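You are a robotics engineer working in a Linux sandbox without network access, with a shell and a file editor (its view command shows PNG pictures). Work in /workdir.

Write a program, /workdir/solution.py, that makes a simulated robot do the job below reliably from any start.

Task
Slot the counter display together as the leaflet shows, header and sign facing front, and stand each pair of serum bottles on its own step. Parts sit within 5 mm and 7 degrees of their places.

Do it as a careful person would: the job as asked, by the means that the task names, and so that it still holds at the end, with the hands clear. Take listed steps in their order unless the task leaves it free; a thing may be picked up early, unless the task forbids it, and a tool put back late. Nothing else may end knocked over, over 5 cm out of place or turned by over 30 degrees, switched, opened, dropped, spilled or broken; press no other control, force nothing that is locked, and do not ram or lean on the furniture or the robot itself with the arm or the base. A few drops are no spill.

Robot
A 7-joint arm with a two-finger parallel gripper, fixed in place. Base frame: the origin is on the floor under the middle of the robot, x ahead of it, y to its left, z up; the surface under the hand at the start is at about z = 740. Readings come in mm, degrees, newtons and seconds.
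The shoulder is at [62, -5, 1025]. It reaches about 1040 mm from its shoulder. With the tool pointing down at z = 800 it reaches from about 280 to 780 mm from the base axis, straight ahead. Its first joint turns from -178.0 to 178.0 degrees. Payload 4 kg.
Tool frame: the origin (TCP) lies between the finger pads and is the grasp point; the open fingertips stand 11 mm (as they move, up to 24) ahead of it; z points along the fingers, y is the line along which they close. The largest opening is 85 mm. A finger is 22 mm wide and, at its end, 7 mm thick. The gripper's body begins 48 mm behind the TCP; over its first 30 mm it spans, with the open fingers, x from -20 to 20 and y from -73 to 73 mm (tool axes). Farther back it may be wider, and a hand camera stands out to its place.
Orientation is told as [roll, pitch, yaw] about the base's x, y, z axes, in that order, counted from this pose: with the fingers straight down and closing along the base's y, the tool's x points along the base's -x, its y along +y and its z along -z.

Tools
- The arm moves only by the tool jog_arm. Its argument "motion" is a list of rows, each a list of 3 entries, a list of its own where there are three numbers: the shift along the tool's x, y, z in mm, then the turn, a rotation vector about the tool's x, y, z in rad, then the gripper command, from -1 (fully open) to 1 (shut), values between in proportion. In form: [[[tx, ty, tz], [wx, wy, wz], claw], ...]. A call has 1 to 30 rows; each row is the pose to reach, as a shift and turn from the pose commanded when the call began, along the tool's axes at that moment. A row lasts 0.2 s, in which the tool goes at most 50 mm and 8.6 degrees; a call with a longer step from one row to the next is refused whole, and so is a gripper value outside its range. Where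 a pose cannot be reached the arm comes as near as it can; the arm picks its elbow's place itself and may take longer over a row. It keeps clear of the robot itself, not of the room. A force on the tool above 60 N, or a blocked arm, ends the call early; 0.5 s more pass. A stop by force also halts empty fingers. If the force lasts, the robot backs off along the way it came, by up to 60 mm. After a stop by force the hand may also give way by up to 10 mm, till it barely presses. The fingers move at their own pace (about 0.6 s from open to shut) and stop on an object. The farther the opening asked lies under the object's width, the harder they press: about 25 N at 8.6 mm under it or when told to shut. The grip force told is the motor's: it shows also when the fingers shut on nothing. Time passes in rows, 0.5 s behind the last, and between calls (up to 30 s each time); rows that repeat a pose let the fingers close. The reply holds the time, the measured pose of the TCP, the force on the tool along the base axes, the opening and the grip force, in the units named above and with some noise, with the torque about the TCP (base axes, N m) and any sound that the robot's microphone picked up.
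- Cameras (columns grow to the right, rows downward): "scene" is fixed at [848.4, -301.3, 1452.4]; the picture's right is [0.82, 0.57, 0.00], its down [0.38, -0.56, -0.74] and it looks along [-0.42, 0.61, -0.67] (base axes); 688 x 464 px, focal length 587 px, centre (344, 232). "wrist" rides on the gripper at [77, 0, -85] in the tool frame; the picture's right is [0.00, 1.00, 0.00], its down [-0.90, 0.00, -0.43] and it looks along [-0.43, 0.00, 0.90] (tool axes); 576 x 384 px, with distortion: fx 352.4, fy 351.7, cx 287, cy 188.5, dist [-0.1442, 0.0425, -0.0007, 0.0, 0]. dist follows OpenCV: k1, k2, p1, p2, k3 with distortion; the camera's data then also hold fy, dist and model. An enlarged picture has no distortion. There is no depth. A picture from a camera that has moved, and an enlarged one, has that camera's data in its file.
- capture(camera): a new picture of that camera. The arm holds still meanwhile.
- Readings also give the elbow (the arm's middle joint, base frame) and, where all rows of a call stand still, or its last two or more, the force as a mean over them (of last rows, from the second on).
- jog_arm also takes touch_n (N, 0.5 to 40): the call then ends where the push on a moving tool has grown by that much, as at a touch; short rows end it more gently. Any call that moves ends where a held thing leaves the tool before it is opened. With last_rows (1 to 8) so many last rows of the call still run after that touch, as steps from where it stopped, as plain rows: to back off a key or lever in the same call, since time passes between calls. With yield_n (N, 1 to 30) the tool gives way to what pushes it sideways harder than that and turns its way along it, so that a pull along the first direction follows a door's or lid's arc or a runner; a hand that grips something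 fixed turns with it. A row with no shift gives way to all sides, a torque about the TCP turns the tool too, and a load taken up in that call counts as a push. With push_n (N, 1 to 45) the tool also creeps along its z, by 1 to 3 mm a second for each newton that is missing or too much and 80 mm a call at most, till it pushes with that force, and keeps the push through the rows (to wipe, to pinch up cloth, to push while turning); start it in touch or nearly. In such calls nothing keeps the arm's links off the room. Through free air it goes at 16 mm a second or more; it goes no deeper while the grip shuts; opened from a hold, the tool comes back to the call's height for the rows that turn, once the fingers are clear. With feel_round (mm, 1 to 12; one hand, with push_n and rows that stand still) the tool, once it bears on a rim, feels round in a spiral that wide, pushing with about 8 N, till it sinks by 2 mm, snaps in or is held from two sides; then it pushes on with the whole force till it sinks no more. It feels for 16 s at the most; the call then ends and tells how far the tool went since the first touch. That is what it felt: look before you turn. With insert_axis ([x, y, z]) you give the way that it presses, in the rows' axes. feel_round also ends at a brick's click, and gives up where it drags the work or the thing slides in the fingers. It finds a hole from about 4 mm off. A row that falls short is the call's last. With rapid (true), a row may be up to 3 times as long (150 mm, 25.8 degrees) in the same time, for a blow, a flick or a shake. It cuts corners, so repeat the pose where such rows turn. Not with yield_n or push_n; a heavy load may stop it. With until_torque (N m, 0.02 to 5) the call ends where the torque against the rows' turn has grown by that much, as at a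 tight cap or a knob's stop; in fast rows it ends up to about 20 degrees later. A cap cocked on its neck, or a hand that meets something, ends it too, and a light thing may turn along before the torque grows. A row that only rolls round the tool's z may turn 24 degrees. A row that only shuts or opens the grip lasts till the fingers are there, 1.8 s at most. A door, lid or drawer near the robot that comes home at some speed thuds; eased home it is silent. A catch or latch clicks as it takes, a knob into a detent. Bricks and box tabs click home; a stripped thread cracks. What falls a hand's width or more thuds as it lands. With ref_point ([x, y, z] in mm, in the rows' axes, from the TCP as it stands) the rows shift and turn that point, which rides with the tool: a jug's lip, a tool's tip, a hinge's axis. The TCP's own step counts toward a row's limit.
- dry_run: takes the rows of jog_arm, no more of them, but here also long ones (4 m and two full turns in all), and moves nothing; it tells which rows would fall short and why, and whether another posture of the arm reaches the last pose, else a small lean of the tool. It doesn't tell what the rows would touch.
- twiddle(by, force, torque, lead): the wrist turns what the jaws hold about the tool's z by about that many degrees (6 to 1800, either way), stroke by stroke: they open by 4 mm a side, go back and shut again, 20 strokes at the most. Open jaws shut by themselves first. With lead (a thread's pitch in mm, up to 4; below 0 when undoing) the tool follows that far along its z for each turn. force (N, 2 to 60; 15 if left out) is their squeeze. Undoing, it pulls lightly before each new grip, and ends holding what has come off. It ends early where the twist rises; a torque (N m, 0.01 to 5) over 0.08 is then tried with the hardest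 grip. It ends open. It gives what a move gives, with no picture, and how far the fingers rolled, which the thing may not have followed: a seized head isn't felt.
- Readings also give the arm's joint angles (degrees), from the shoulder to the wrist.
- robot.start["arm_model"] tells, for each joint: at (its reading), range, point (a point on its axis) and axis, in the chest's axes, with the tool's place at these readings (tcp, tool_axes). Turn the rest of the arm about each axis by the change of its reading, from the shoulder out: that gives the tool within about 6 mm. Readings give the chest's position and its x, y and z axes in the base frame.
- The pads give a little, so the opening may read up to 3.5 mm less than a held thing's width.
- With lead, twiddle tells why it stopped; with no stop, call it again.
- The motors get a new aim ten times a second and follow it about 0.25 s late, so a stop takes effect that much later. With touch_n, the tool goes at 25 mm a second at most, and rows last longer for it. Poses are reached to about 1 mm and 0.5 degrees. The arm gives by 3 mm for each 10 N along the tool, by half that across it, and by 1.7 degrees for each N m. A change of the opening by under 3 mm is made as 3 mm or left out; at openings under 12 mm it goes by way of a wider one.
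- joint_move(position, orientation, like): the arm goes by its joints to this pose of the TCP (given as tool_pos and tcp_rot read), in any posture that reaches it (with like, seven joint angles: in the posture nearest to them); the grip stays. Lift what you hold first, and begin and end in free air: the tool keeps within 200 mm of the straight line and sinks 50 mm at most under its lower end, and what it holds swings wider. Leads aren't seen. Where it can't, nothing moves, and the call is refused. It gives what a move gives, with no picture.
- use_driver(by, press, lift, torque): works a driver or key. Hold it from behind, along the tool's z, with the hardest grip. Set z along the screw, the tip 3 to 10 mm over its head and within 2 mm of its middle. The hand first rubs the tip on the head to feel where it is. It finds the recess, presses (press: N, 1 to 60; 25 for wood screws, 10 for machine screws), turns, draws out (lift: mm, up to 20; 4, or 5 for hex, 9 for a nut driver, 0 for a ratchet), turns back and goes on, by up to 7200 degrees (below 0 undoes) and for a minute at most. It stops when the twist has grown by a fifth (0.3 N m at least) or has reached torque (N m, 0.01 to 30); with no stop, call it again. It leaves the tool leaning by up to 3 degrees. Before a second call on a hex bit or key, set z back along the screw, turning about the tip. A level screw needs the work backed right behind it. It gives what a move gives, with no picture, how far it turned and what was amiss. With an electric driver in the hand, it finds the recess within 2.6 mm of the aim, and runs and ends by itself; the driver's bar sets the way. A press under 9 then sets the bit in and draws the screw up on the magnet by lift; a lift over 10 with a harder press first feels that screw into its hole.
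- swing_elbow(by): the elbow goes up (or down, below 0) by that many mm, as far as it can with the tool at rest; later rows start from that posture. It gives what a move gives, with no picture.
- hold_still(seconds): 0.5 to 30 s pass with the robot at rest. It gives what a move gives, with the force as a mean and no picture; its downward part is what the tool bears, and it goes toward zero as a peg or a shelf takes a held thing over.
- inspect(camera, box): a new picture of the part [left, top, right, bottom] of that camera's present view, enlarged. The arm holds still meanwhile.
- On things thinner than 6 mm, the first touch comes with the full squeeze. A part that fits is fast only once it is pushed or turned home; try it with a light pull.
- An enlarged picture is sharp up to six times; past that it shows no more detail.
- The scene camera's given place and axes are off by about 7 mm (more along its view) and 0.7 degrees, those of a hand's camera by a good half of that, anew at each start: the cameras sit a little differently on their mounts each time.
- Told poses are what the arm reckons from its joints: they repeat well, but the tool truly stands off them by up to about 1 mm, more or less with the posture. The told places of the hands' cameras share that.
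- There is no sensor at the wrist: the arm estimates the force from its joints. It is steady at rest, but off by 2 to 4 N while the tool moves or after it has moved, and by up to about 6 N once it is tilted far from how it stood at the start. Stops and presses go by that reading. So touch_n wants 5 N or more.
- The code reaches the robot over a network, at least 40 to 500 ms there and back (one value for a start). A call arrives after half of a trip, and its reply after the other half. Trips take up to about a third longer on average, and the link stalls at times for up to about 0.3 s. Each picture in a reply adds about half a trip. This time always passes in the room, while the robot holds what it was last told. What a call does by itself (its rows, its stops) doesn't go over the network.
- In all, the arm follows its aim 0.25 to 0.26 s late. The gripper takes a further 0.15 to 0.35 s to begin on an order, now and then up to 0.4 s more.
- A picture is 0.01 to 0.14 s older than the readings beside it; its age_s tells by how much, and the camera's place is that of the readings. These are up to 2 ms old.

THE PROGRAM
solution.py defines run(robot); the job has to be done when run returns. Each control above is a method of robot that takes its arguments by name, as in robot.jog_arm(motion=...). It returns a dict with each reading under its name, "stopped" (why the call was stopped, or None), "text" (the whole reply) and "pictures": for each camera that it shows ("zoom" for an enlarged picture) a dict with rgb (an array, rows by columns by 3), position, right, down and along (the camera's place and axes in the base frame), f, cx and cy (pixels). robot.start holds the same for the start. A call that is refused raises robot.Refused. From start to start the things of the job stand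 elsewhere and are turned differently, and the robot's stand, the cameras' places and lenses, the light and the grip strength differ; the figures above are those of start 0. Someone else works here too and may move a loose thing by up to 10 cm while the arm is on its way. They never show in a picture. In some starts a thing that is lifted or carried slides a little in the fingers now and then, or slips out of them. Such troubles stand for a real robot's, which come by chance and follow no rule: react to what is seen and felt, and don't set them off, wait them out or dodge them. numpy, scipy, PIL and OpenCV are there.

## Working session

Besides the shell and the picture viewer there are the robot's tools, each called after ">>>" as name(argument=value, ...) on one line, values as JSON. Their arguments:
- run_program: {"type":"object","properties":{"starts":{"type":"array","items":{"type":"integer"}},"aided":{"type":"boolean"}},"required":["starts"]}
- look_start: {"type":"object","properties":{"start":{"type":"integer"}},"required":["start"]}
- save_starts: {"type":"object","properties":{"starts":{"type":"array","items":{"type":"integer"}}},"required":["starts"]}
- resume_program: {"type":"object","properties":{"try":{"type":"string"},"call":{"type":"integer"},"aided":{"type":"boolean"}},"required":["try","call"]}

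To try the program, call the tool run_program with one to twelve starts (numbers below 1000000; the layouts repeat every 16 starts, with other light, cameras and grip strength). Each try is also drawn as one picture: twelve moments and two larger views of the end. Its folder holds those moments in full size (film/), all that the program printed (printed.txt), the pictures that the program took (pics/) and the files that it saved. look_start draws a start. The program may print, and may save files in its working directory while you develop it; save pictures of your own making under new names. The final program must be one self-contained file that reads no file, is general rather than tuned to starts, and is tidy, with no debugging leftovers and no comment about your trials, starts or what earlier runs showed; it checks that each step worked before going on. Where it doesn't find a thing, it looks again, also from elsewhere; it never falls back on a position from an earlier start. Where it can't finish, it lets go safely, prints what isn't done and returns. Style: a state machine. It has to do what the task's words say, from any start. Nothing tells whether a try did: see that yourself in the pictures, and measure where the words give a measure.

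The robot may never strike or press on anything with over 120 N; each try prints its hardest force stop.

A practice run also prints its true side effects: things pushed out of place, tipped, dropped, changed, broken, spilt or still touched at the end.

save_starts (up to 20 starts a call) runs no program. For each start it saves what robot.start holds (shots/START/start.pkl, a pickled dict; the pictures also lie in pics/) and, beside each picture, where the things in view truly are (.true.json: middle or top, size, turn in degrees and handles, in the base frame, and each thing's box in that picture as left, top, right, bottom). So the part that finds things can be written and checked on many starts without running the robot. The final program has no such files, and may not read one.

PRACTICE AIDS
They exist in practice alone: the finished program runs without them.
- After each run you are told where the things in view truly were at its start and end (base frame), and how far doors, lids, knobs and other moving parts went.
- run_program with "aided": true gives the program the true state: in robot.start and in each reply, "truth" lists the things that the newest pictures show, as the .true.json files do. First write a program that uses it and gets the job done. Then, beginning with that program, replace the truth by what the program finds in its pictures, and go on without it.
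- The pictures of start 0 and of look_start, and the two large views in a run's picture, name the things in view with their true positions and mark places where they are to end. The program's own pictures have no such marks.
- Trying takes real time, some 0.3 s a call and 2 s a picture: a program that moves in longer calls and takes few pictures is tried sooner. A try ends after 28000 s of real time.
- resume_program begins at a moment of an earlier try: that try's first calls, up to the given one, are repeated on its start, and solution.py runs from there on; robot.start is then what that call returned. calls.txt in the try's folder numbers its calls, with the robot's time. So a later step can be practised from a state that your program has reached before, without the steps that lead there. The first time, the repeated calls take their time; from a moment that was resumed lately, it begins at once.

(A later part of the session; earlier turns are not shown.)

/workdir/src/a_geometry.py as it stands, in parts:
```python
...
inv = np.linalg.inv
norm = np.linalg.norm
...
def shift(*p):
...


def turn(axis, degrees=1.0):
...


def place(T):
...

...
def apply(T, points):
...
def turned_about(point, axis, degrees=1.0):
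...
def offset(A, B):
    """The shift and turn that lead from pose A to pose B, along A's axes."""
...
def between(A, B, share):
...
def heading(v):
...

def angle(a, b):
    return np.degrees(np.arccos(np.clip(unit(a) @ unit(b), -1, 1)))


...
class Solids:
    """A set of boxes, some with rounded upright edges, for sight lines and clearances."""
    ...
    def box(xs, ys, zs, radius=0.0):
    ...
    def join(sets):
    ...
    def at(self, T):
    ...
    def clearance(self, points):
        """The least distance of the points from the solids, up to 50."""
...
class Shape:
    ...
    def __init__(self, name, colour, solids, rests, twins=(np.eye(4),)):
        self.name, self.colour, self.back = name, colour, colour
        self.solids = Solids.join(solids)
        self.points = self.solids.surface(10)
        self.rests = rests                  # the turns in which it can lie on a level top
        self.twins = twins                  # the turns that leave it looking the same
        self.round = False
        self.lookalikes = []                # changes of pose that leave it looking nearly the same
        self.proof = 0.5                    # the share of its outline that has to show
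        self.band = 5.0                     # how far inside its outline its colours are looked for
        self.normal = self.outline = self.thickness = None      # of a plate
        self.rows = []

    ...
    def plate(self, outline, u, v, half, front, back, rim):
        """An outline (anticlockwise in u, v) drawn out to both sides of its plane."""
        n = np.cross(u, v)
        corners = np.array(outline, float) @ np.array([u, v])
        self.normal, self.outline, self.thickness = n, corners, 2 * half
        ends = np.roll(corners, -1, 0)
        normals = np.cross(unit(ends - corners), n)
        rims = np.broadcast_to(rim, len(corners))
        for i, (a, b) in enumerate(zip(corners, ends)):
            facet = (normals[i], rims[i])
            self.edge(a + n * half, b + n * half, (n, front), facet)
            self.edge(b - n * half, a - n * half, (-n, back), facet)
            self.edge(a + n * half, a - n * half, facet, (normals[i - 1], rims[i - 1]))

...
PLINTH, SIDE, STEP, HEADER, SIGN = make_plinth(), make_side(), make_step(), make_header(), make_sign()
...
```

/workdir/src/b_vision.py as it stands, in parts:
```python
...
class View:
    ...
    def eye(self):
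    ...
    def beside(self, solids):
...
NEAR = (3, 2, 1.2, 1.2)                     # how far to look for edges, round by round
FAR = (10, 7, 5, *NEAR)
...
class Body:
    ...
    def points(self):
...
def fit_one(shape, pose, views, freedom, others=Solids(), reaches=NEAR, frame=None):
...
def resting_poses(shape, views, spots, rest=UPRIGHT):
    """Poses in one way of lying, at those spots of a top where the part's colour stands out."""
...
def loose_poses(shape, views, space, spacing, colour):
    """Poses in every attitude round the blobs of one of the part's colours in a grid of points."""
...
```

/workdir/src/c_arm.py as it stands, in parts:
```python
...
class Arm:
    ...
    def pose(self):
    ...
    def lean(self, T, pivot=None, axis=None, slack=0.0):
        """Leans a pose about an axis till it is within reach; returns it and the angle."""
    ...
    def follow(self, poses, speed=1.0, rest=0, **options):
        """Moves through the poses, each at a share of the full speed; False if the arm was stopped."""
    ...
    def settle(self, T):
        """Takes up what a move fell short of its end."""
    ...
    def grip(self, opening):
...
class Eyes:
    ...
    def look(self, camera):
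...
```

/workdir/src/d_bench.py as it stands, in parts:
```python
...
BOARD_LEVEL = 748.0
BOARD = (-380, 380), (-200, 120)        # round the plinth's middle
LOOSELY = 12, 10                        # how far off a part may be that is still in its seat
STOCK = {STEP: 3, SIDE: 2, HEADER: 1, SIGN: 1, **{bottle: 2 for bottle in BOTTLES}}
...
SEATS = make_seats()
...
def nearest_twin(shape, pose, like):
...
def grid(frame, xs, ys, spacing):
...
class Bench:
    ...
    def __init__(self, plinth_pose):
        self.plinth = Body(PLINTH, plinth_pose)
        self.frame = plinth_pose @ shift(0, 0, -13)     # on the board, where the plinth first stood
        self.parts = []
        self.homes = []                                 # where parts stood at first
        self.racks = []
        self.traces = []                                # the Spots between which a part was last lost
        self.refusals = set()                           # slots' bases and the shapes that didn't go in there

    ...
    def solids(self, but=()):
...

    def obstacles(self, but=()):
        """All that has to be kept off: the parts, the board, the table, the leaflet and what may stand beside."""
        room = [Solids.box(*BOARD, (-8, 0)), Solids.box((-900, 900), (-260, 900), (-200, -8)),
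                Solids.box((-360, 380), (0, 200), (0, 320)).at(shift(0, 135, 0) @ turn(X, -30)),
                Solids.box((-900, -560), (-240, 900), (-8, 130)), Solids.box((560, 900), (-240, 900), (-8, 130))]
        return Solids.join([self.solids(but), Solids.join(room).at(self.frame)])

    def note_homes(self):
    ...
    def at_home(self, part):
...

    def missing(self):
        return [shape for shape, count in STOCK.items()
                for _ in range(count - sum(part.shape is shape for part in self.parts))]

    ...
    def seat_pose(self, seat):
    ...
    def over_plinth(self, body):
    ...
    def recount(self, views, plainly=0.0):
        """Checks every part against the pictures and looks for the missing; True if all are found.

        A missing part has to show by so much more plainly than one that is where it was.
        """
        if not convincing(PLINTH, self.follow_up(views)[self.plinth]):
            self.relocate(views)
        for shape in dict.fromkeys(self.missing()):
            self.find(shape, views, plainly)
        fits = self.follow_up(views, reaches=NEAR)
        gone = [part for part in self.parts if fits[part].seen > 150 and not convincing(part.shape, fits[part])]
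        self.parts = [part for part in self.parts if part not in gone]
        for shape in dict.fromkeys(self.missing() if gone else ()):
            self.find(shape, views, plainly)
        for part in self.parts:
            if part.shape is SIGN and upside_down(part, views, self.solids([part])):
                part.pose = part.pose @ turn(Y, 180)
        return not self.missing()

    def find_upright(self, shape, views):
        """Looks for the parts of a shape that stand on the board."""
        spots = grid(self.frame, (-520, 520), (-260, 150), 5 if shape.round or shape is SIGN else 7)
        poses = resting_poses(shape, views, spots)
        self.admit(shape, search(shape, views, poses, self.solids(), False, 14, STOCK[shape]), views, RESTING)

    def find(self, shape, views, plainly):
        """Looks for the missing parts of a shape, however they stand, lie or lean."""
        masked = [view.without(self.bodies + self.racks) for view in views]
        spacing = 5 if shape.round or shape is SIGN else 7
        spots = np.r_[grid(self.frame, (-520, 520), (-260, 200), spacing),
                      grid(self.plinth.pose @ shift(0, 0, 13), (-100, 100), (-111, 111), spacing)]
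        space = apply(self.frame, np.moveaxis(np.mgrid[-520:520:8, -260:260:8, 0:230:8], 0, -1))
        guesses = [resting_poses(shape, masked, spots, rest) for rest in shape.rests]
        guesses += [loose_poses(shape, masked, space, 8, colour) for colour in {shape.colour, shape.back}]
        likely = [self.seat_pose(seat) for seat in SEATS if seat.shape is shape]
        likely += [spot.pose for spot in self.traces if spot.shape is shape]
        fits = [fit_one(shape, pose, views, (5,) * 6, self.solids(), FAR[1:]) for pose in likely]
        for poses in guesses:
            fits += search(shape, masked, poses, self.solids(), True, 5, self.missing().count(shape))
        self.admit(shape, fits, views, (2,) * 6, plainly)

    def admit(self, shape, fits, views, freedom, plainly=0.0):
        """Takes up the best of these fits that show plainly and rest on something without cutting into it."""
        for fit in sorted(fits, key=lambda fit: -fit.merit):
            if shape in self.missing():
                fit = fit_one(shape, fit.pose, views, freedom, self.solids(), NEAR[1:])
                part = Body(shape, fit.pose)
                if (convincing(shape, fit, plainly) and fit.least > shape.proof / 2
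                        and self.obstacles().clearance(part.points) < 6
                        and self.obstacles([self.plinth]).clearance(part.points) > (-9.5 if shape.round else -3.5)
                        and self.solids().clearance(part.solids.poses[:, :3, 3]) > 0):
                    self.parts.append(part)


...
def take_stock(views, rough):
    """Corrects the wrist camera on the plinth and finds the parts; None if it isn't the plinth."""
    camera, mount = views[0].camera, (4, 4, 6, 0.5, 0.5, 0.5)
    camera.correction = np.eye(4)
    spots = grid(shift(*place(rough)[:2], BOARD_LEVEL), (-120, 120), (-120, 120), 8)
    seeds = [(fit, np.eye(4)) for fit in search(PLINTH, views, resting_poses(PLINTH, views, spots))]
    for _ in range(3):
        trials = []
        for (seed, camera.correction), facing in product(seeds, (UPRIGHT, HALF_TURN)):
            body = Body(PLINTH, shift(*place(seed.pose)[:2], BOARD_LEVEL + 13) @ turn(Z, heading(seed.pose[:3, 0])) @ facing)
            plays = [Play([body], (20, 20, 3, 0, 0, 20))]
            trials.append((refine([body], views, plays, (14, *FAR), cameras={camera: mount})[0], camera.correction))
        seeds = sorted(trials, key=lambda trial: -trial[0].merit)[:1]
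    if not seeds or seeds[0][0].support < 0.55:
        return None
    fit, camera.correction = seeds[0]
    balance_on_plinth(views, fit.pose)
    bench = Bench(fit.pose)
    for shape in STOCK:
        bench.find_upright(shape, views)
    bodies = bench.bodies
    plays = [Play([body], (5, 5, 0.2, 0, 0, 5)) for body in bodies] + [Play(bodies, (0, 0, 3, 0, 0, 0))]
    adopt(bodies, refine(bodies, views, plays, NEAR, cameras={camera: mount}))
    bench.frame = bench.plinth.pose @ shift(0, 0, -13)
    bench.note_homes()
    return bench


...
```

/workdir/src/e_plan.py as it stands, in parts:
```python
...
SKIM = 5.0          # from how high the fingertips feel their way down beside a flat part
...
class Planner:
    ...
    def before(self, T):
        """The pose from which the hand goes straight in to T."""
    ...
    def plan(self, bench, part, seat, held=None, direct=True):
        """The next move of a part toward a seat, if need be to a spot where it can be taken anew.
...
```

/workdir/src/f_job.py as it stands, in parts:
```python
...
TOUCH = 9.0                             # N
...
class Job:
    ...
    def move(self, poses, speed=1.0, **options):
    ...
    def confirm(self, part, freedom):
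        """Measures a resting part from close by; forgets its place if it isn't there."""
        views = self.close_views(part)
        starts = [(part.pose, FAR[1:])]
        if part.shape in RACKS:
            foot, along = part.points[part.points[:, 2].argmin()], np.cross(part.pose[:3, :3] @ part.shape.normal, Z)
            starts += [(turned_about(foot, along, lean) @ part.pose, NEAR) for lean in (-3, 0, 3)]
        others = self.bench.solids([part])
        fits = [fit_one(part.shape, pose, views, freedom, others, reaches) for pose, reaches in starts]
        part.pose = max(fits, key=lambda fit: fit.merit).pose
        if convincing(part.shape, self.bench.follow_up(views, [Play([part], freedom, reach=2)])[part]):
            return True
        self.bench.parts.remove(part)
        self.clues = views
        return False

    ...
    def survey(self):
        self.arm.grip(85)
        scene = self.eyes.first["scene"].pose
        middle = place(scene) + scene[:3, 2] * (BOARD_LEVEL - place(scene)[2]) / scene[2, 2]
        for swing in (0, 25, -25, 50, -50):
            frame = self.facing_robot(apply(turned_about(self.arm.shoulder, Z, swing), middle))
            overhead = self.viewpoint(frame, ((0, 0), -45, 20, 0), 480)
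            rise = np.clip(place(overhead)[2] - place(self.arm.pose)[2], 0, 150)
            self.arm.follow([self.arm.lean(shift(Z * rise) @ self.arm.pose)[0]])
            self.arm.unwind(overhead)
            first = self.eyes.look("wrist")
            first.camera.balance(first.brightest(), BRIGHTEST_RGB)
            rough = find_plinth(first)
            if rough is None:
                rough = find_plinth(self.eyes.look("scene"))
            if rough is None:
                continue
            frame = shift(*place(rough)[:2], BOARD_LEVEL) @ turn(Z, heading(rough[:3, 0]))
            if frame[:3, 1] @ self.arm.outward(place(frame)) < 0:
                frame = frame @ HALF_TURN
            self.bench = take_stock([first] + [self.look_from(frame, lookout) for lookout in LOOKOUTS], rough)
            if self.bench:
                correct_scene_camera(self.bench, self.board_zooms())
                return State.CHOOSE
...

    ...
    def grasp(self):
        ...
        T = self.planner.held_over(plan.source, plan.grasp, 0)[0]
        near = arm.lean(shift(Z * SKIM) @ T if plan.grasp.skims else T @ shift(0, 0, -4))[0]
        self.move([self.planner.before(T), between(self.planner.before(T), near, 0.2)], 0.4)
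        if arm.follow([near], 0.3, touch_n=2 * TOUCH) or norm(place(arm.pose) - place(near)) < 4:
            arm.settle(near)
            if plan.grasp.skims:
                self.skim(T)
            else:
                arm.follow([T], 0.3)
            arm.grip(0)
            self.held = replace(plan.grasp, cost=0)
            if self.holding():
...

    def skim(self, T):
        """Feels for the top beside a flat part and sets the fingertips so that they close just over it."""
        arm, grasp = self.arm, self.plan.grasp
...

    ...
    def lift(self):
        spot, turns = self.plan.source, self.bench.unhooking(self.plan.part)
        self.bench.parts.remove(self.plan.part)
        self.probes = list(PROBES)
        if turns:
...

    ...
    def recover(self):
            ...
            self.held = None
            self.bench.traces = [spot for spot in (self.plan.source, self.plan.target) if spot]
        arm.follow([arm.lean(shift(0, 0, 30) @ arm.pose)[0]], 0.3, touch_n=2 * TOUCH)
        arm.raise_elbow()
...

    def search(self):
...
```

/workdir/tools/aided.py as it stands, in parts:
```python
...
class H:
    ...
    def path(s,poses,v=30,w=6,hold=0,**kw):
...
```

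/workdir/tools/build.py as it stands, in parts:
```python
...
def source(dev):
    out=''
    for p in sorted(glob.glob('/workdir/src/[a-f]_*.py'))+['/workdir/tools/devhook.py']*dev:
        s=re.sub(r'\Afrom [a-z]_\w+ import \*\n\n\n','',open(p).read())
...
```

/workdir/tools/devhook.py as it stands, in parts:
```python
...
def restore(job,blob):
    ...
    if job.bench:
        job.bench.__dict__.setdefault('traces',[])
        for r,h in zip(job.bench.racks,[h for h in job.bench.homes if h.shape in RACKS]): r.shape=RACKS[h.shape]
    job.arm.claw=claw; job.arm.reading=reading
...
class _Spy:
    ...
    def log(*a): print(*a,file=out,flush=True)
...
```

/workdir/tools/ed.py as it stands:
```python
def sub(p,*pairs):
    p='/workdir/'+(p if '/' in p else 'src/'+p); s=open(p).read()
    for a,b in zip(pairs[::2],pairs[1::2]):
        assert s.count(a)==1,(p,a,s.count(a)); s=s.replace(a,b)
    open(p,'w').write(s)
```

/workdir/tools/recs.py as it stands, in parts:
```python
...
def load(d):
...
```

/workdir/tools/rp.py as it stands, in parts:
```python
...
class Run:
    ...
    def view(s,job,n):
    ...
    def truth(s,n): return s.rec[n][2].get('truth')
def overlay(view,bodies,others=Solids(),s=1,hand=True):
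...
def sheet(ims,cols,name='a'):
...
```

```bash
cd /workdir && awk '$1>=150 || /DROP/' runs/030_start219/log.txt | head -12 | cut -c1-220; cat > /tmp/c1.py <<'E'
from rp import *
r=Run('030_start219')
n0=[s[0] for s in r.snaps if s[1]=='search'][0]; print(n0)
job=r.job(n0,'search'); b=job.bench
ns=[n for n in range(n0+1,n0+20) if r.rec[n][0] in('capture','inspect')]
views=[r.view(job,n) for n in ns]
T=[t for t in r.truth(ns[-1]) if 'header' in t['name']]; print(T, apply(inv(b.frame),T[0]['centre']))
sheet([overlay(v,[],hand=False) for v in views],4)
E
PYTHONPATH=tools:$PYTHONPATH python /tmp/c1.py 2>&1 | tail -10| cut -c1-400
```

```text
153 238s aim>insert slip(0.4 -1.0 -1.8 -0.1 0.3 -0.1) fit 763/0.89 err(0.7 1.4 -1.4) tilt 1/1 | base fit 1517/0.98 err(1.0 1.8 -1.0) tilt 0/0
155 246s insert>release stops [] left 0.4 F(0.5 -0.9 6.0) probes 7
162 250s verify>choose misfit(0.4 1.4 1.6) 0.3 fit 990/0.96 err(0.9 1.4 -0.8) tilt 0/0
164 250s choose>approach header cost 1.8 to 'header' lean 0.0 0.5 tilt 0 0 w6
164 263s approach>grasp  fit 2675/0.82 err(0.6 1.2 -1.0) tilt 0/0
168 274s grasp>lift w 6.1
   DROP header share 0.57 at [-167.   83.  253.]
176 280s carry>EXC 
178 283s recover>search 
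180 329s search>choose missing ['header']  err(0.7 1.7 -1.2) tilt 0/0 cpu35
199 329s choose>search 
199 391s search>choose missing ['header']  err(0.7 1.7 -1.4) tilt 0/0 cpu34
180
[{'name': 'display header', 'centre': [483.0, 631.0, 787.0], 'size': [196.0, 6.0, 105.0], 'yaw': -36.0, 'tilt': 70, 'foot_top_z': [748.0, 825.0]}] [-155.    148.58   40.01]
```

View /workdir/view/a.png

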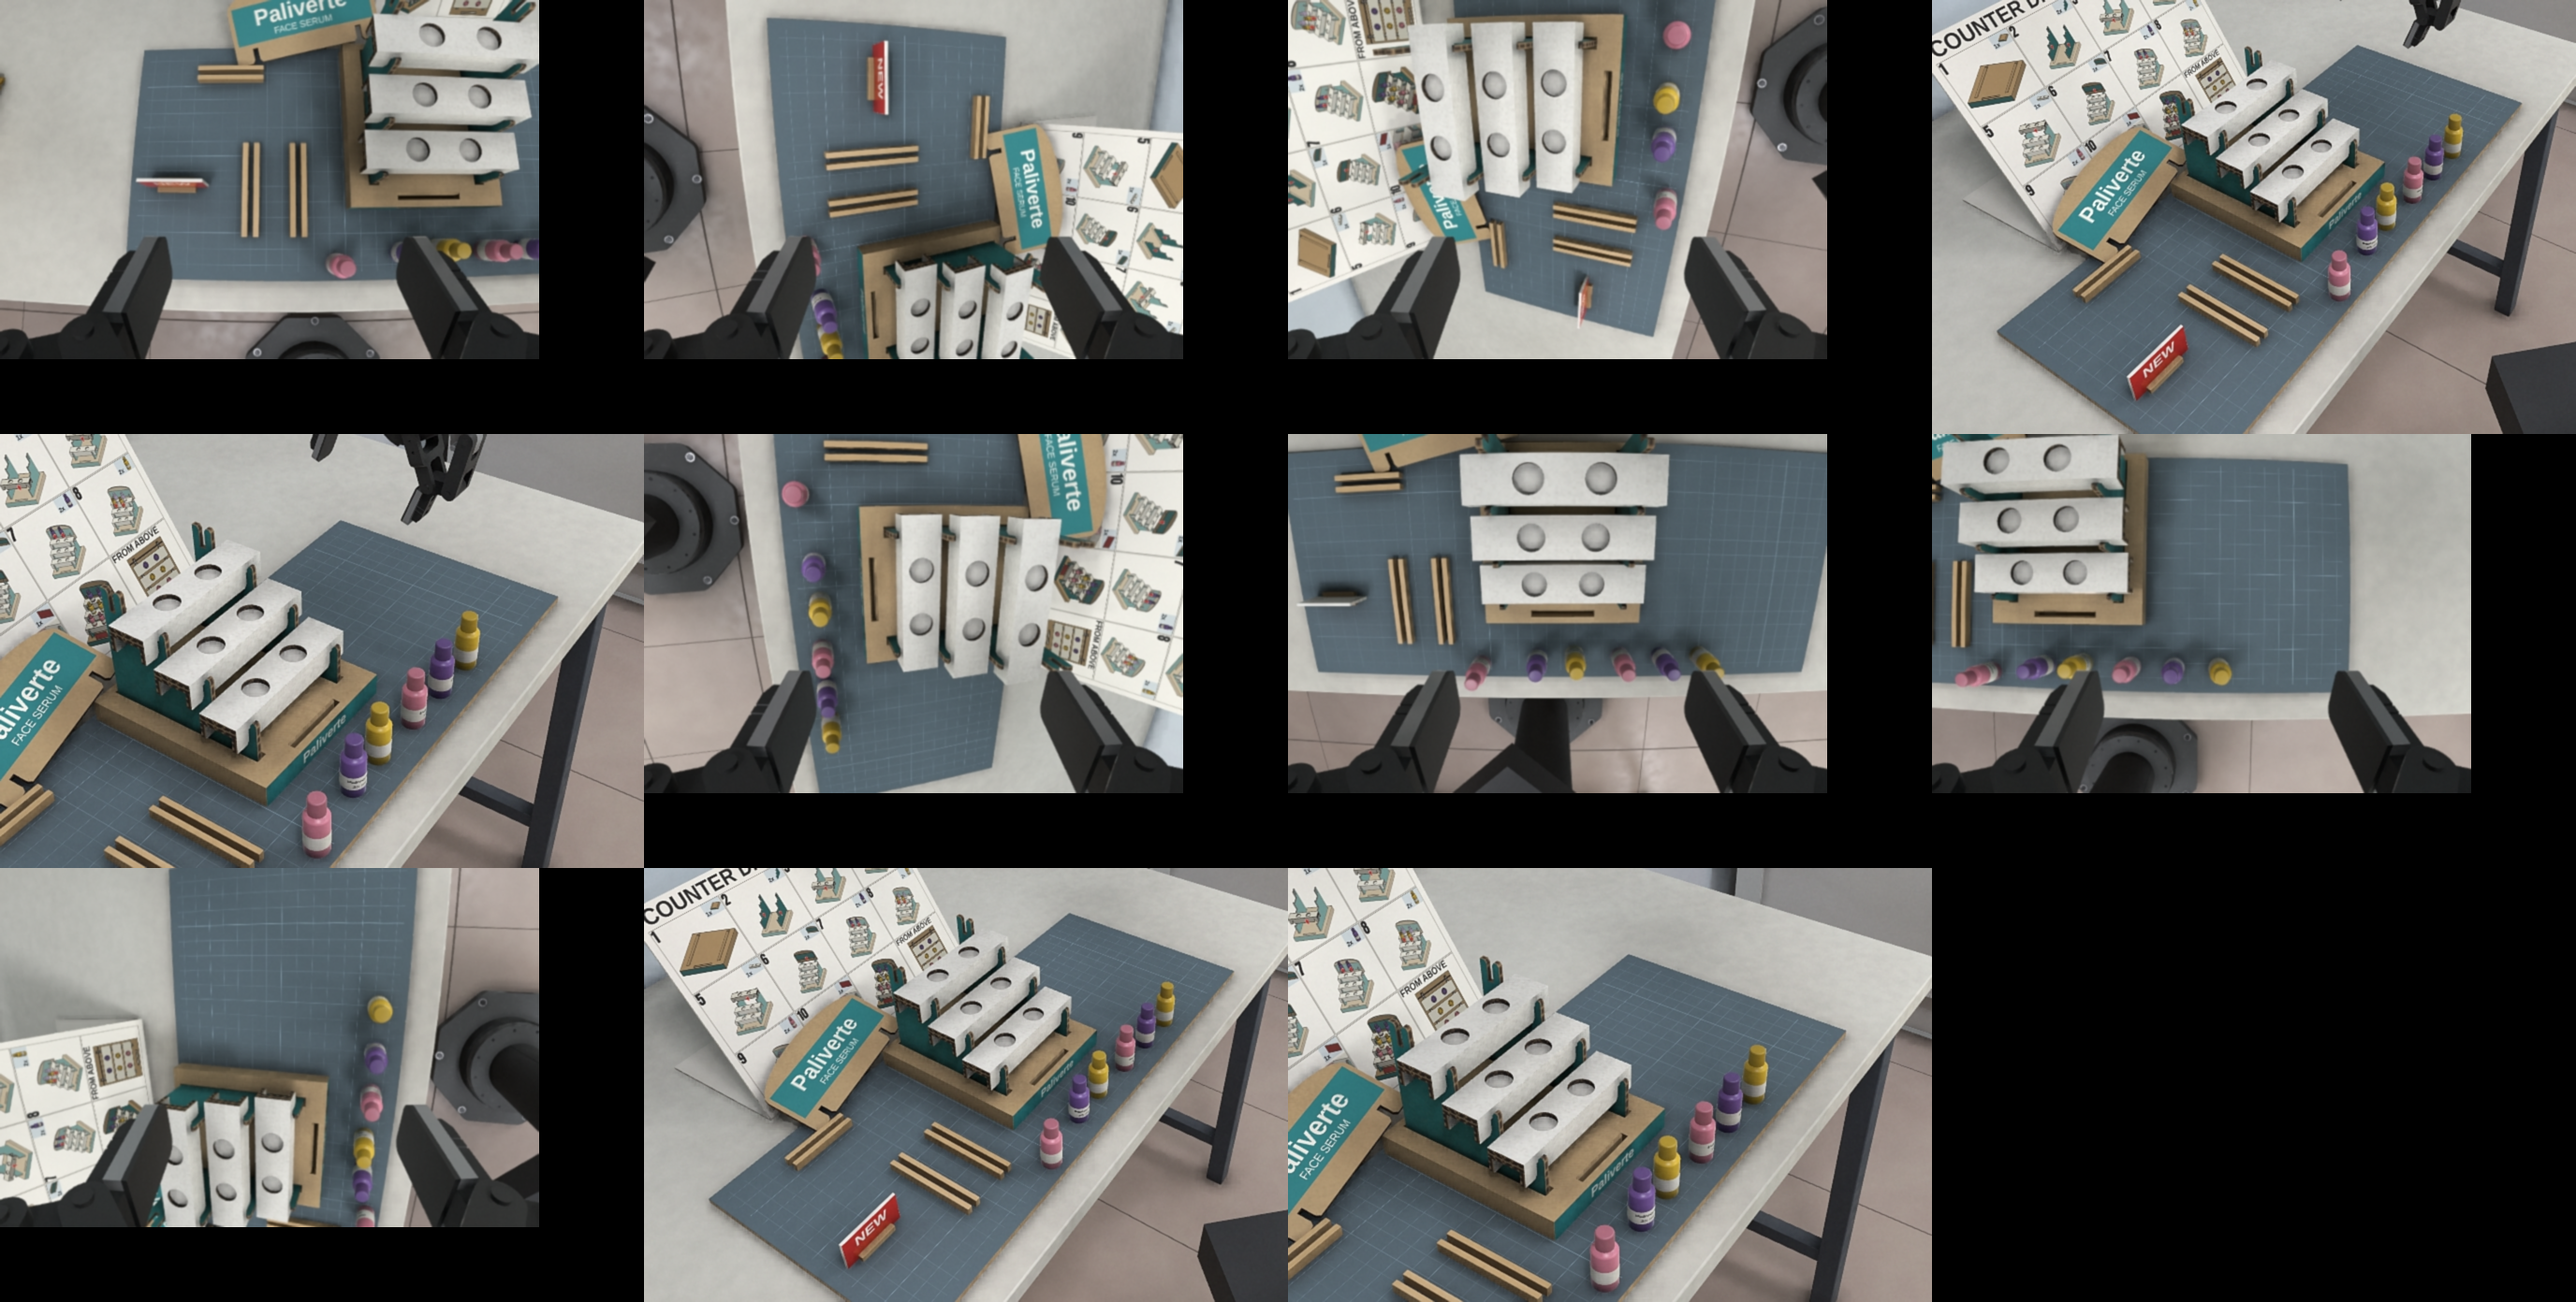

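```bash
cd /workdir && cat > /tmp/g1.py <<'E'
import glob,pickle,os,re,numpy as np
from collections import Counter
rows=[]
for d in sorted(glob.glob('runs/02[0-9]*')+glob.glob('runs/030*')):
    if not os.path.exists(d+'/calls.pkl'): continue
    rec=pickle.load(open(d+'/calls.pkl','rb')); sn=pickle.load(open(d+'/snaps.pkl','rb'))
    for s in sn:
        if s[1]!='grasp': continue
        ns=[n for n in range(s[0]+1,min(s[0]+4,len(rec))) if rec[n][1].get('touch_n')==18]
        if not ns: continue
        n=ns[0]; a,b=rec[n-1][2],rec[n][2]
        want=np.linalg.norm(rec[n][1]['motion'][-1][0]); got=np.linalg.norm(np.subtract(b['tool_pos'],a['tool_pos']))
        nxt=np.linalg.norm(rec[n+1][1]['motion'][-1][0]) if rec[n+1][0]=='jog_arm' else 0
        rows.append((want-got,nxt,b['width']-a['width'],np.linalg.norm(np.subtract(b['ft_force'],a['ft_force'])),bool(b['stopped']),d[5:],n))
A=np.array([r[:4] for r in rows]); print(len(A)); print(np.percentile(A,[0,1,50,95,99,100],axis=0).round(1))
for r in rows:
    if r[0]>2.5 or abs(r[2])>.3 or r[3]>5 or r[4]: print(np.round(r[:4],1),r[4:])
c=Counter(); runs=0
for d in sorted(glob.glob('runs/*')):
    if not os.path.exists(d+'/log.txt'): continue
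    L=open(d+'/log.txt').read().split('\n'); seat=''; runs+=L[0].startswith('0 ') or 'survey' in ''.join(L[:3])
    for k,l in enumerate(L):
        m=re.search(r'choose>approach (.*?) cost',l)
        if m: seat=m.group(1)
        if re.search(r'left the tool|leaves the tool|held thing',l) and 'DROP' not in L[k-1]: c[seat.split()[-1] if seat else '?']+=1; print(d[5:],seat,l[:60],L[k+1][:30])
print(c,runs)
E
python /tmp/g1.py | cut -c1-170
```

```text
320
[[-1.6  0.1 -0.7  0.3]
 [-1.3  0.2 -0.3  0.4]
 [-0.2  0.7  0.   1.5]
 [ 0.6  1.4  0.   3.3]
 [ 0.9  2.   0.   4. ]
 [ 6.8  8.8  0.9  8.4]]
[ 0.3  0.6 -0.6  2.5] (False, '021_start1', 182)
[ 0.4  1.3 -0.3  1.3] (False, '029_start202', 75)
[-1.3  1.4 -0.4  0.5] (False, '030_start212', 147)
[-0.5  0.7 -0.7  1.7] (False, '030_start218', 146)
[6.8 8.8 0.9 8.4] (False, '030_start220', 127)
007_start10     ! 209.4 ['stopped in row 3: the held thing left the tool;   hover 215.4 [ 60.  100.9 228
007_start7     ! 22.5 ['stopped in row 13: the held thing left the tool;   hover: in-hand error [ 58.8 
013_start104 middle step    ! 96 stopped in row 4: the held thing left the tool; the  95 186s carry>EXC 
016_start115 middle step    ! 102 stopped in row 5: the held thing left the tool; the 101 213s carry>EXC 
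016_start115 sign    ! 365 stopped in row 8: the held thing left the tool; the 364 676s carry>EXC 
016_start116 right purple bottle    ! 194 stopped in row 5: the held thing left the tool; the 193 353s carry>EXC 
016_start116 left pink bottle    ! 287 stopped in row 4: the held thing left the tool; the 286 501s carry>EXC 
016_start121 top step    ! 124 stopped in row 4: the held thing left the tool; the 123 191s carry>EXC 
016_start121 header    ! 173 stopped in row 6: the held thing left the tool; the 172 277s carry>EXC 
016_start122 left side    ! 55 stopped in row 10: the held thing left the tool; the 54 108s carry>EXC 
019_start115 sign    ! 353 stopped in row 1: the held thing left the tool; the 352 600s carry>EXC 
019_start115 sign    ! 403 stopped in row 22: the held thing left the tool; th 402 756s carry>EXC 
019_start122 sign    ! 370 stopped in row 8: the held thing left the tool; the 369 545s carry>EXC 
019_start2 right pink bottle    ! 297 stopped in row 4: the held thing left the tool; the 296 537s carry>EXC 
019_start7 sign    ! 326 stopped in row 1: the held thing left the tool; the 323 434s insert>EXC stops [17.
020_start5 left yellow bottle    ! 301 stopped in row 9: the held thing left the tool; the 300 450s carry>EXC 
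020_start5 left pink bottle    ! 373 stopped in row 4: the held thing left the tool; the 372 543s carry>EXC 
024_start5 left pink bottle    ! 408 stopped in row 9: the held thing left the tool; the    ! 409 None ['heard: thud, t
029_start202 right side    ! 33 stopped in row 5: the held thing left the tool; the  32 84s carry>EXC 
029_start202 sign    ! 450 stopped in row 21: the held thing left the tool; th 449 778s carry>EXC 
029_start210 front step    ! 81 stopped in row 5: the held thing left the tool; the  80 140s carry>EXC 
Counter({'sign': 6, 'bottle': 6, 'step': 4, '?': 2, 'side': 2, 'header': 1}) 57
```

```bash
cd /workdir && cat > /tmp/e1.py <<'E'
from ed import sub
sub('src/d_bench.py',
'''        self.traces = []                                # the Spots between which a part was last lost
''','''        self.traces = {}                                # for each shape, the poses near which a part was lost
''',
'''    def obstacles(self, but=()):
        """All that has to be kept off: the parts, the board, the table, the leaflet and what may stand beside."""
        room = [Solids.box(*BOARD, (-8, 0)), Solids.box((-900, 900), (-260, 900), (-200, -8)),
                Solids.box((-360, 380), (0, 200), (0, 320)).at(shift(0, 135, 0) @ turn(X, -30)),
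                Solids.box((-900, -560), (-240, 900), (-8, 130)), Solids.box((560, 900), (-240, 900), (-8, 130))]
        return Solids.join([self.solids(but), Solids.join(room).at(self.frame)])
''','''    def supports(self, but=()):
        """All that a part may rest on."""
        return Solids.join([self.solids(but), GROUND.at(self.frame)])

    def obstacles(self, but=()):
        return Solids.join([self.supports(but), SURROUNDINGS.at(self.frame)])
''',
'''LOOSELY = 12, 10 ''','''GROUND = Solids.join([Solids.box(*BOARD, (-8, 0)), Solids.box((-900, 900), (-260, 900), (-200, -8))])
# The room that is left to the leaflet and to what may stand on the table to both sides.
SURROUNDINGS = Solids.join([Solids.box((-360, 380), (0, 200), (0, 320)).at(shift(0, 135, 0) @ turn(X, -30)),
                            Solids.box((-900, -560), (-240, 900), (-8, 130)),
                            Solids.box((560, 900), (-240, 900), (-8, 130))])
LOOSELY = 12, 10 ''',
'''    def missing(self):
''','''    def lose(self, part):
        """Forgets where a part is, but not where it was."""
        self.parts.remove(part)
        self.traces[part.shape] = [part.pose]

    def missing(self):
''',
'''        self.parts = [part for part in self.parts if part not in gone]
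        for shape in dict.fromkeys(self.missing() if gone else ()):
''','''        for part in gone:
            self.lose(part)
        for shape in dict.fromkeys(part.shape for part in gone):
''',
'''    def find_upright(self, shape, views):
        """Looks for the parts of a shape that stand on the board."""
        spots = grid(self.frame, (-520, 520), (-260, 150), 5 if shape.round or shape is SIGN else 7)
        poses = resting_poses(shape, views, spots)
''','''    def floor(self, shape, back):
        """Places on and beside the board, up to so far back, where a part may rest."""
        small = shape.round or shape is SIGN
        return grid(self.frame, (-520, 520), (-260 if small else -205, back), 5 if small else 7)

    def find_upright(self, shape, views):
        """Looks for the parts of a shape that stand on the board."""
        poses = resting_poses(shape, views, self.floor(shape, 150))
''',
'''        spacing = 5 if shape.round or shape is SIGN else 7
        spots = np.r_[grid(self.frame, (-520, 520), (-260, 200), spacing),
                      grid(self.plinth.pose @ shift(0, 0, 13), (-100, 100), (-111, 111), spacing)]
''','''        traces = self.traces.get(shape, [])
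        spots = np.r_[self.floor(shape, 220), grid(self.plinth.pose @ shift(0, 0, 13), (-100, 100), (-111, 111), 6)]
''',
'''        guesses += [loose_poses(shape, masked, space, 8, colour) for colour in {shape.colour, shape.back}]
        likely = [self.seat_pose(seat) for seat in SEATS if seat.shape is shape]
        likely += [spot.pose for spot in self.traces if spot.shape is shape]
''','''        guesses += [resting_poses(shape, masked, spots[norm(spots - place(pose), axis=1) < 130]) for pose in traces[:1]]
        guesses += [loose_poses(shape, masked, space, 8, colour) for colour in {shape.colour, shape.back}]
        likely = [self.seat_pose(seat) for seat in SEATS if seat.shape is shape] + traces
''',
'''                        and self.obstacles([self.plinth]).clearance(part.points) > (-9.5 if shape.round else -3.5)
''','''                        and self.supports([self.plinth]).clearance(part.points) > (-9.5 if shape.round else -3.5)
''',
'''            body = Body(PLINTH, shift(*place(seed.pose)[:2], BOARD_LEVEL + 13) @ turn(Z, heading(seed.pose[:3, 0])) @ facing)
''','''            body = Body(PLINTH, levelled(seed.pose, BOARD_LEVEL + 13) @ facing)
''')
sub('src/a_geometry.py',
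'''def angle(a, b):''','''def levelled(T, height):
    """A pose set level at a height, with the heading of its x kept."""
    return shift(*place(T)[:2], height) @ turn(Z, heading(T[:3, 0]))


def angle(a, b):''',
'''        self.normal = self.outline = self.thickness = None      # of a plate
''','''        self.normal = self.thickness = None     # of a plate
''',
'''self.normal, self.outline, self.thickness = n, corners, 2 * half''','''self.normal, self.thickness = n, 2 * half''')
sub('src/f_job.py',
'''        self.bench.parts.remove(part)
        self.clues = views
''','''        self.bench.lose(part)
        self.clues = views
''',
'''            frame = shift(*place(rough)[:2], BOARD_LEVEL) @ turn(Z, heading(rough[:3, 0]))
''','''            frame = levelled(rough, BOARD_LEVEL)
''',
'''        near = arm.lean(shift(Z * SKIM) @ T if plan.grasp.skims else T @ shift(0, 0, -4))[0]
        self.move([self.planner.before(T), between(self.planner.before(T), near, 0.2)], 0.4)
        if arm.follow([near], 0.3, touch_n=2 * TOUCH) or norm(place(arm.pose) - place(near)) < 4:
            arm.settle(near)
            if plan.grasp.skims:
                self.skim(T)
            else:
                arm.follow([T], 0.3)
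            arm.grip(0)
''','''        if self.reach_in(T):
            arm.grip(0)
''',
'''    def skim(self, T):
''','''    def reach_in(self, T):
        """Takes the open fingers to a grasp; False if they meet something or the part isn't between them."""
        arm, part, skims = self.arm, self.plan.part, self.plan.grasp.skims
        near = arm.lean(shift(Z * SKIM) @ T if skims else T @ shift(0, 0, -4))[0]
        self.move([self.planner.before(T), between(self.planner.before(T), near, 0.2)], 0.4)
        arm.follow([near], 0.3, touch_n=2 * TOUCH)
        if norm(place(arm.pose) - place(near)) > 4:
            return False
        arm.settle(near)
        fit = fit_one(part.shape, part.pose, [self.eyes.look("wrist")], (2,) * 6, self.bench.solids([part]))
        self.last_look = fit
        if fit.seen > 100 and fit.least < 0.25 * part.shape.proof:
            return False
        if skims:
            self.skim(T)
        else:
            arm.follow([T], 0.3)
        return True

    def skim(self, T):
''',
'''        self.bench.parts.remove(self.plan.part)
        self.probes''','''        self.bench.lose(self.plan.part)
        self.probes''',
'''            self.bench.traces = [spot for spot in (self.plan.source, self.plan.target) if spot]
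''','''            self.bench.traces[self.plan.part.shape].append(self.plan.target.pose)
''')
sub('tools/devhook.py',
'''        job.bench.__dict__.setdefault('traces',[])
''','''        if not isinstance(job.bench.__dict__.get('traces'),dict):
            old=job.bench.__dict__.get('traces',[]); job.bench.traces={}
            for q in old: job.bench.traces.setdefault(q.shape,[]).append(q.pose)
        if job.held: job.bench.traces.setdefault(job.plan.part.shape,[job.plan.part.pose])
''',
'''x=f'w {job.arm.width}\'''','''x=f'w {job.arm.width} look {job.last_look.seen:.0f}/{job.last_look.support:.2f}/{job.last_look.least:.2f}\'''')
E
PYTHONPATH=tools:$PYTHONPATH python /tmp/e1.py; grep -n "outline\b" src/*.py | grep -v '"""' | head; cat > /tmp/a3.py <<'E'
from rp import *
for name,n0 in (('030_start220',136),('030_start219',180)):
    r=Run(name); job=r.job(n0,'search'); b=job.bench
    ns=[n for n in range(n0+1,n0+20) if r.rec[n][0] in('capture','inspect')]
    views=[r.view(job,n) for n in ns]
    t=time.time(); print(name,b.recount(views[:5],.35),time.time()-t,[(p.shape.name,apply(inv(b.frame),place(p.pose))) for p in b.parts if not b.at_home(p) and not b.over_plinth(p)])
E
PYTHONPATH=tools:$PYTHONPATH python /tmp/a3.py; cat tools/bench_rest.py
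```

```text
src/a_geometry.py:182:        self.proof = 0.5                    # the share of its outline that has to show
src/a_geometry.py:183:        self.band = 5.0                     # how far inside its outline its colours are looked for
src/a_geometry.py:199:    def plate(self, outline, u, v, half, front, back, rim):
src/a_geometry.py:202:        corners = np.array(outline, float) @ np.array([u, v])
src/a_geometry.py:305:    outline = [(-92, -76), (92, -76), (92, 72), (89, 76), (86, 76), (83, 72), (83, FORK_FLOOR),
src/a_geometry.py:312:        outline += [(lip + 53, z), (lip + 7.5, z), (lip + 7.5, z + 6), (lip + 4.8, z + 10),
src/a_geometry.py:317:    shape.plate(outline, Y, Z, 3, TEAL, TEAL, CUT)
src/b_vision.py:176:    seen: float         # mm of outline that the pictures should show
030_start220 True 13.522897958755493 [('step', array([296.39,  97.57,  15.08]))]
030_start219 True 11.956715106964111 [('header', array([-155.11,  150.08,   38.33]))]
"""Errors of confirm (relative to the plinth's error) over recorded approach and verify states."""
import sys; sys.path.insert(0,'/workdir/tools')
from rp import *
from multiprocessing import Pool
R45=turn(Z,45)[:3,:3]
def one(d):
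    r=Run(d); out=[]
    for call,st,_ in r.snaps:
        if st not in('verify','approach'): continue
        c=[n for n in range(call+1,min(call+8,len(r.rec))) if r.rec[n][0]=='capture']
        if not c or r.rec[c[0]+1][0]!='inspect': continue
        job=r.job(call,st); part=job.plan.part; b=job.bench
        if st=='approach' and b.at_home(part) and call%3: continue
        if sys.argv[1] not in part.shape.name: continue
        T=r.truth(c[0]+1) or []; prior=part.pose
        tr=min([t for t in T if part.shape.name.split()[-1] in t['name']],key=lambda t:norm(t['centre']-place(prior)),default=None)
        pl=[t for n in range(max(call-40,0),c[0]+2) if r.rec[n][2] for t in r.truth(n) or [] if 'plinth' in t['name']]
        if tr is None or not pl or norm(tr['centre']-place(prior))>30: continue
        views=[r.view(job,c[0]),r.view(job,c[0]+1)]; job.close_views=lambda p:views
        tilt = 1.5 if part.shape in RACKS else 0.3
        ok=job.confirm(part,(3,3,3,4,4,2) if st=='verify' else (5, 5, 0.7, tilt, tilt, 4) if b.at_home(part) else (5, 5, 2, 2, 2, 4))
        base=place(b.plinth.pose)-pl[-1]['centre']
        out.append((d,call,st+' '+part.shape.name.split()[-1],R45@(place(prior)-tr['centre']-base),R45@(place(part.pose)-tr['centre']-base),angle(part.pose[:3,2],Z)-tr['tilt'],ok))
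    return out
if __name__=='__main__':
    ds=[os.path.basename(d) for p in sys.argv[2].split(',') for d in sorted(glob.glob(f'/workdir/runs/{p}_*'))]
    rows=sum(Pool(2).map(one,ds,1),[])
    for nm in sorted({r[2] for r in rows}):
        E=np.array([r[4] for r in rows if r[2]==nm]); mad=lambda A:1.48*np.median(abs(A-np.median(A,0)),0)
        print(nm.ljust(16),len(E),'med',np.median(E,0),'sd',mad(E))
        for r in rows:
            if r[2]==nm and (norm(r[4]-np.median(E,0))>3 or abs(r[5])>2.5 or not r[6]): print('     ',r[0],r[1],'prior',r[3],'fit',r[4],'%.0f'%r[5],r[6])
```

```bash
cd /workdir && PYTHONPATH=tools:$PYTHONPATH python - <<'E'
from ed import sub
sub('src/d_bench.py','''        for shape in dict.fromkeys(part.shape for part in gone):
''','''        for shape in dict.fromkeys(self.missing() if gone else ()):
''')
E
time python tools/bench_rest.py side 029,030; cat > /tmp/b1.py <<'E'
from rp import *
r=Run('030_start219'); job=r.job(42,'verify'); b=job.bench; part=job.plan.part
views=[r.view(job,43),r.view(job,44)]
foot, along = part.points[part.points[:, 2].argmin()], np.cross(part.pose[:3, :3] @ part.shape.normal, Z)
starts=[(part.pose, FAR[1:])]+[(turned_about(foot, along, lean) @ part.pose, NEAR) for lean in (-3, 0, 3)]
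ims=[]
for p,re in starts:
    f=fit_one(SIDE,p,views,(3,3,3,4,4,2),b.solids([part]),re); print(offset(b.seat_pose(job.seat),nearest_twin(SIDE,f.pose,b.seat_pose(job.seat))),f.seen,f.support,f.merit)
    ims+=[overlay(v,[Body(SIDE,f.pose)],b.solids([part])) for v in views]
sheet(ims[:6],2)
E
PYTHONPATH=tools:$PYTHONPATH python /tmp/b1.py
```

```text
[-1.19 -0.97  2.59  1.27 -1.94  0.01] 1214.442389870936 0.8095126454860735 582.340483157442
[ 2.82  2.17 -2.14 -0.73  1.07  0.13] 1200.3253677933428 0.8795854585511512 659.6813676692836
[ 1.32  1.02 -0.16  0.43 -0.7   0.12] 1205.7665363881647 0.8134746904861605 582.9576029788377
[-6.51 -5.15  7.32  0.7  -1.93 -0.21] 1181.1982959602237 0.7879052523859689 540.8769038295426multiprocessing.pool.RemoteTraceback: 
"""
Traceback (most recent call last):
  File "/workdir/tools/bench_rest.py", line 11, in one
    if not c or r.rec[c[0]+1][0]!='inspect': continue
                ~~~~~^^^^^^^^
IndexError: list index out of range
"""

The above exception was the direct cause of the following exception:

Traceback (most recent call last):
  File "/workdir/tools/bench_rest.py", line 27, in <module>
    rows=sum(Pool(2).map(one,ds,1),[])
             ~~~~~~~~~~~^^^^^^^^^^
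IndexError: list index out of range

real	0m29.214s
user	0m57.256s
sys	0m0.294s
```

View /workdir/view/a.png

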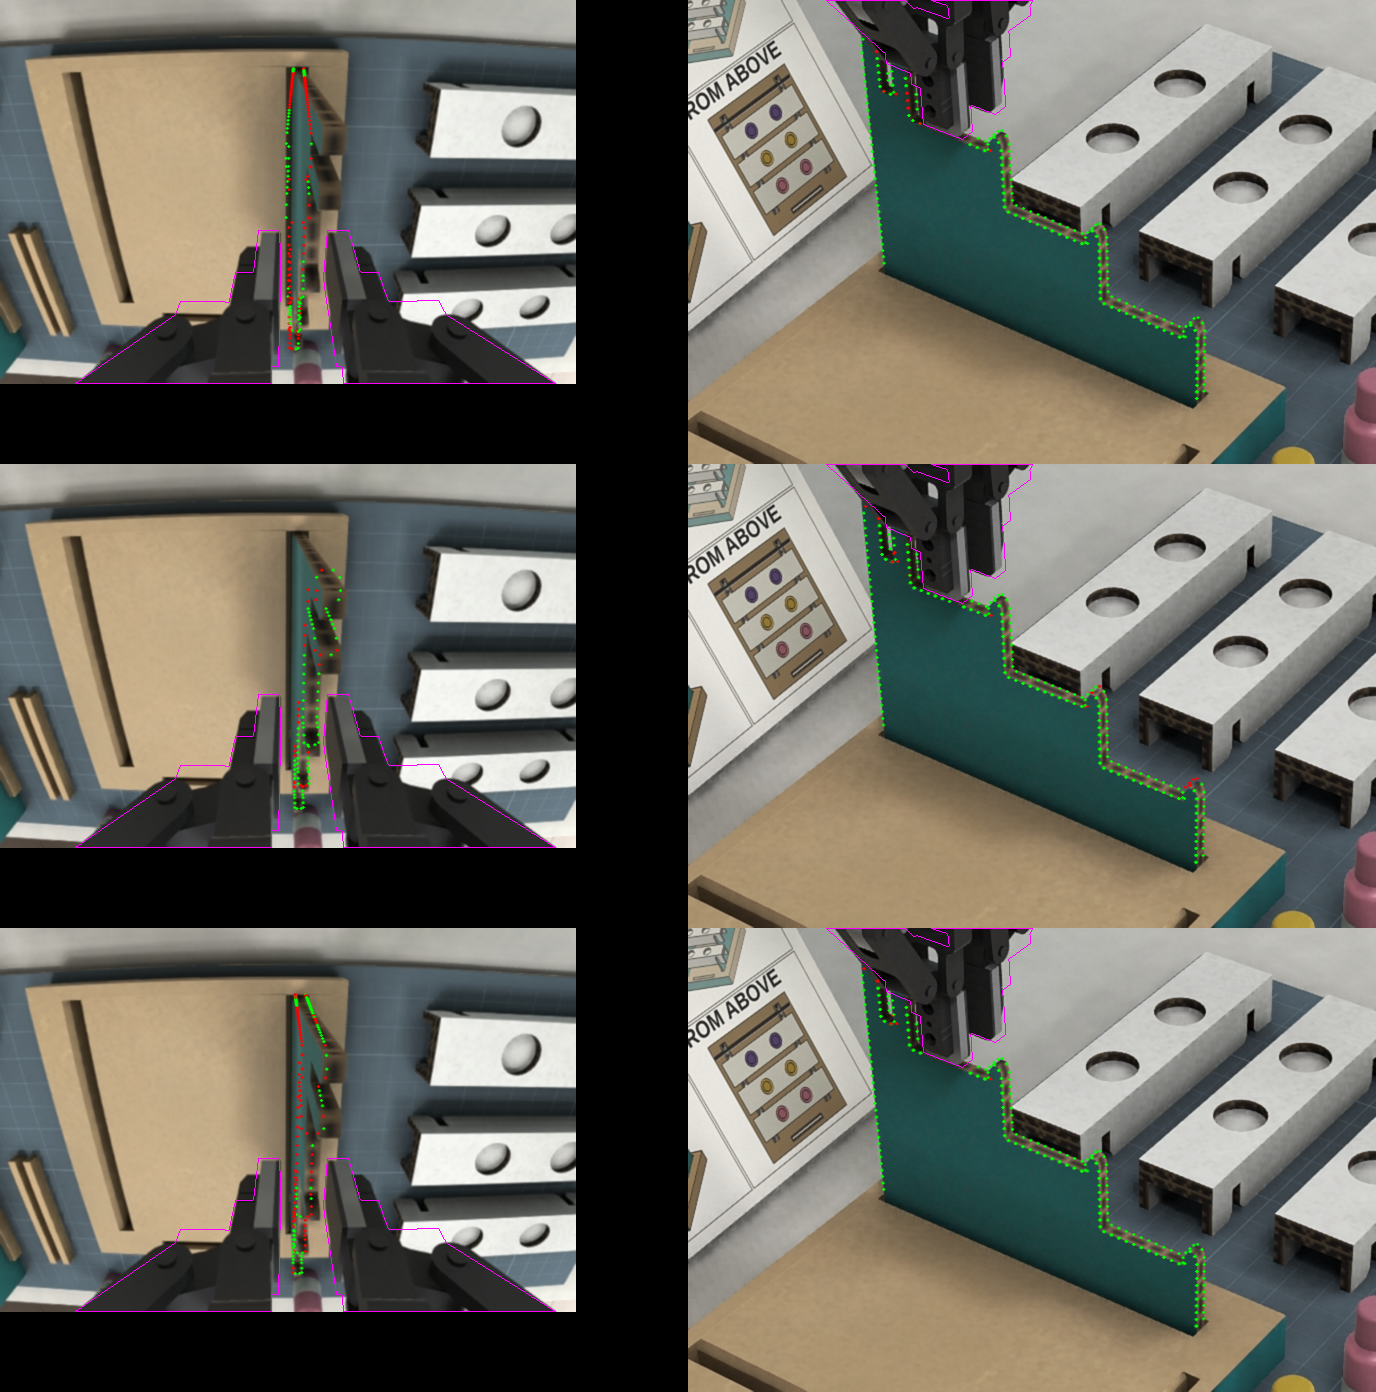

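```bash
cd /workdir && sed -i "s/if not c or r.rec\[c\[0\]+1\]\[0\]!='inspect'/if not c or c[0]+1>=len(r.rec) or r.rec[c[0]+1][0]!='inspect'/" tools/bench_rest.py; awk '$1>=30 && $1<=62' runs/030_start219/log.txt | cut -c1-200; cat > /tmp/b2.py <<'E'
from rp import *
r=Run('030_start219'); job=r.job(42,'verify'); b=job.bench; part=job.plan.part
views=[r.view(job,43),r.view(job,44)]
for n in range(38,46):
    pl=[t for t in r.truth(n) if 'plinth' in t['name']][0]
    print(n,r.rec[n][0],r.rec[n][2].get('tool_pos'),r.rec[n][2].get('tcp_rot'),r.rec[n][2].get('width'),[((turn(Z,45)[:3,:3]@np.subtract(t['centre'],pl['centre'])),t['tilt'],t['yaw']) for t in r.truth(n) if 'side' in t['name']][:1], [p.get('age_s') for p in r.rec[n][2]['pictures'].values()])
print(offset(np.eye(4),views[0].camera.correction), apply(inv(b.plinth.pose),views[0].eye), apply(inv(b.plinth.pose),place(job.arm.pose)))
P=nearest_twin(SIDE,b.seat_pose(job.seat),part.pose)
sheet([overlay(views[0],[Body(SIDE,P),b.plinth],s=2),overlay(views[0],[],s=2,hand=False)],2)
E
PYTHONPATH=tools:$PYTHONPATH python /tmp/b2.py
```

```text
33 76s aim>insert slip(-0.1 -0.1 0.2 0.4 -0.2 0.1) fit 1127/0.94 err(-0.0 0.6 -0.1) tilt 1/0 | base fit 1025/1.00 err(0.9 1.2 -1.1) tilt 0/0
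35 84s insert>release stops [] left 0.7 F(-1.9 -1.0 7.6) probes 7
42 88s verify>choose misfit(4.7 3.3 -3.5) 0.9 fit 1189/0.87 err(5.0 5.5 -4.6) tilt 1/0
44 88s choose>approach right side cost 0.2 to 'right side' lean 0.0 0.0 tilt 1 0 w6
44 92s approach>grasp  fit 1176/0.96 err(0.5 2.7 0.1) tilt 0/0
48 102s grasp>lift w 6.1
57 105s aim>insert slip(0.0 0.5 -0.9 0.4 -0.7 0.2) fit 1132/0.94 err(-0.5 1.7 0.6) tilt 1/0 | base fit 1034/0.98 err(0.4 2.6 -1.1) tilt 0/0
59 113s insert>release stops [1.6] left 1.6 F(0.7 0.5 2.8) probes 7
38 jog_arm [569.3, 398.5, 881.3] [0.9, 0.1, -135.1] 6.1 [(array([72.12,  9.9 , 91.  ]), 1, -45.0)] []
39 jog_arm [569.3, 398.9, 881.4] [0.4, 0.6, -134.6] 6.1 [(array([71.42, 10.61, 91.  ]), 1, -45.0)] []
40 jog_arm [568.6, 398.7, 859.0] [0.3, -0.1, -135.1] 6.1 [(array([70.71,  8.49, 69.  ]), 0, -45.0)] []
41 jog_arm [568.3, 398.4, 859.1] [0.3, -0.1, -135.1] 16.9 [(array([67.18,  7.78, 69.  ]), 2, -45.0)] []
42 jog_arm [568.8, 399.2, 906.6] [0.3, 0.0, -135.1] 16.9 [(array([67.88,  8.49, 69.  ]), 2, -45.0)] []
43 capture None None None [(array([72.83,  7.78, 69.  ]), 2, -45.0)] [0.043]
44 inspect None None None [(array([70.  ,  7.78, 69.  ]), 0, -45.0)] [0.035]
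45 jog_arm [568.6, 399.3, 906.0] [0.3, -0.1, -135.1] 29.9 [(array([70.  ,  7.78, 69.  ]), 0, -45.0)] []
[-6.41  0.17  0.78  0.68  0.05 -0.2 ] [ 62.95 123.04 229.05] [ 69.63  45.51 146.63]
```

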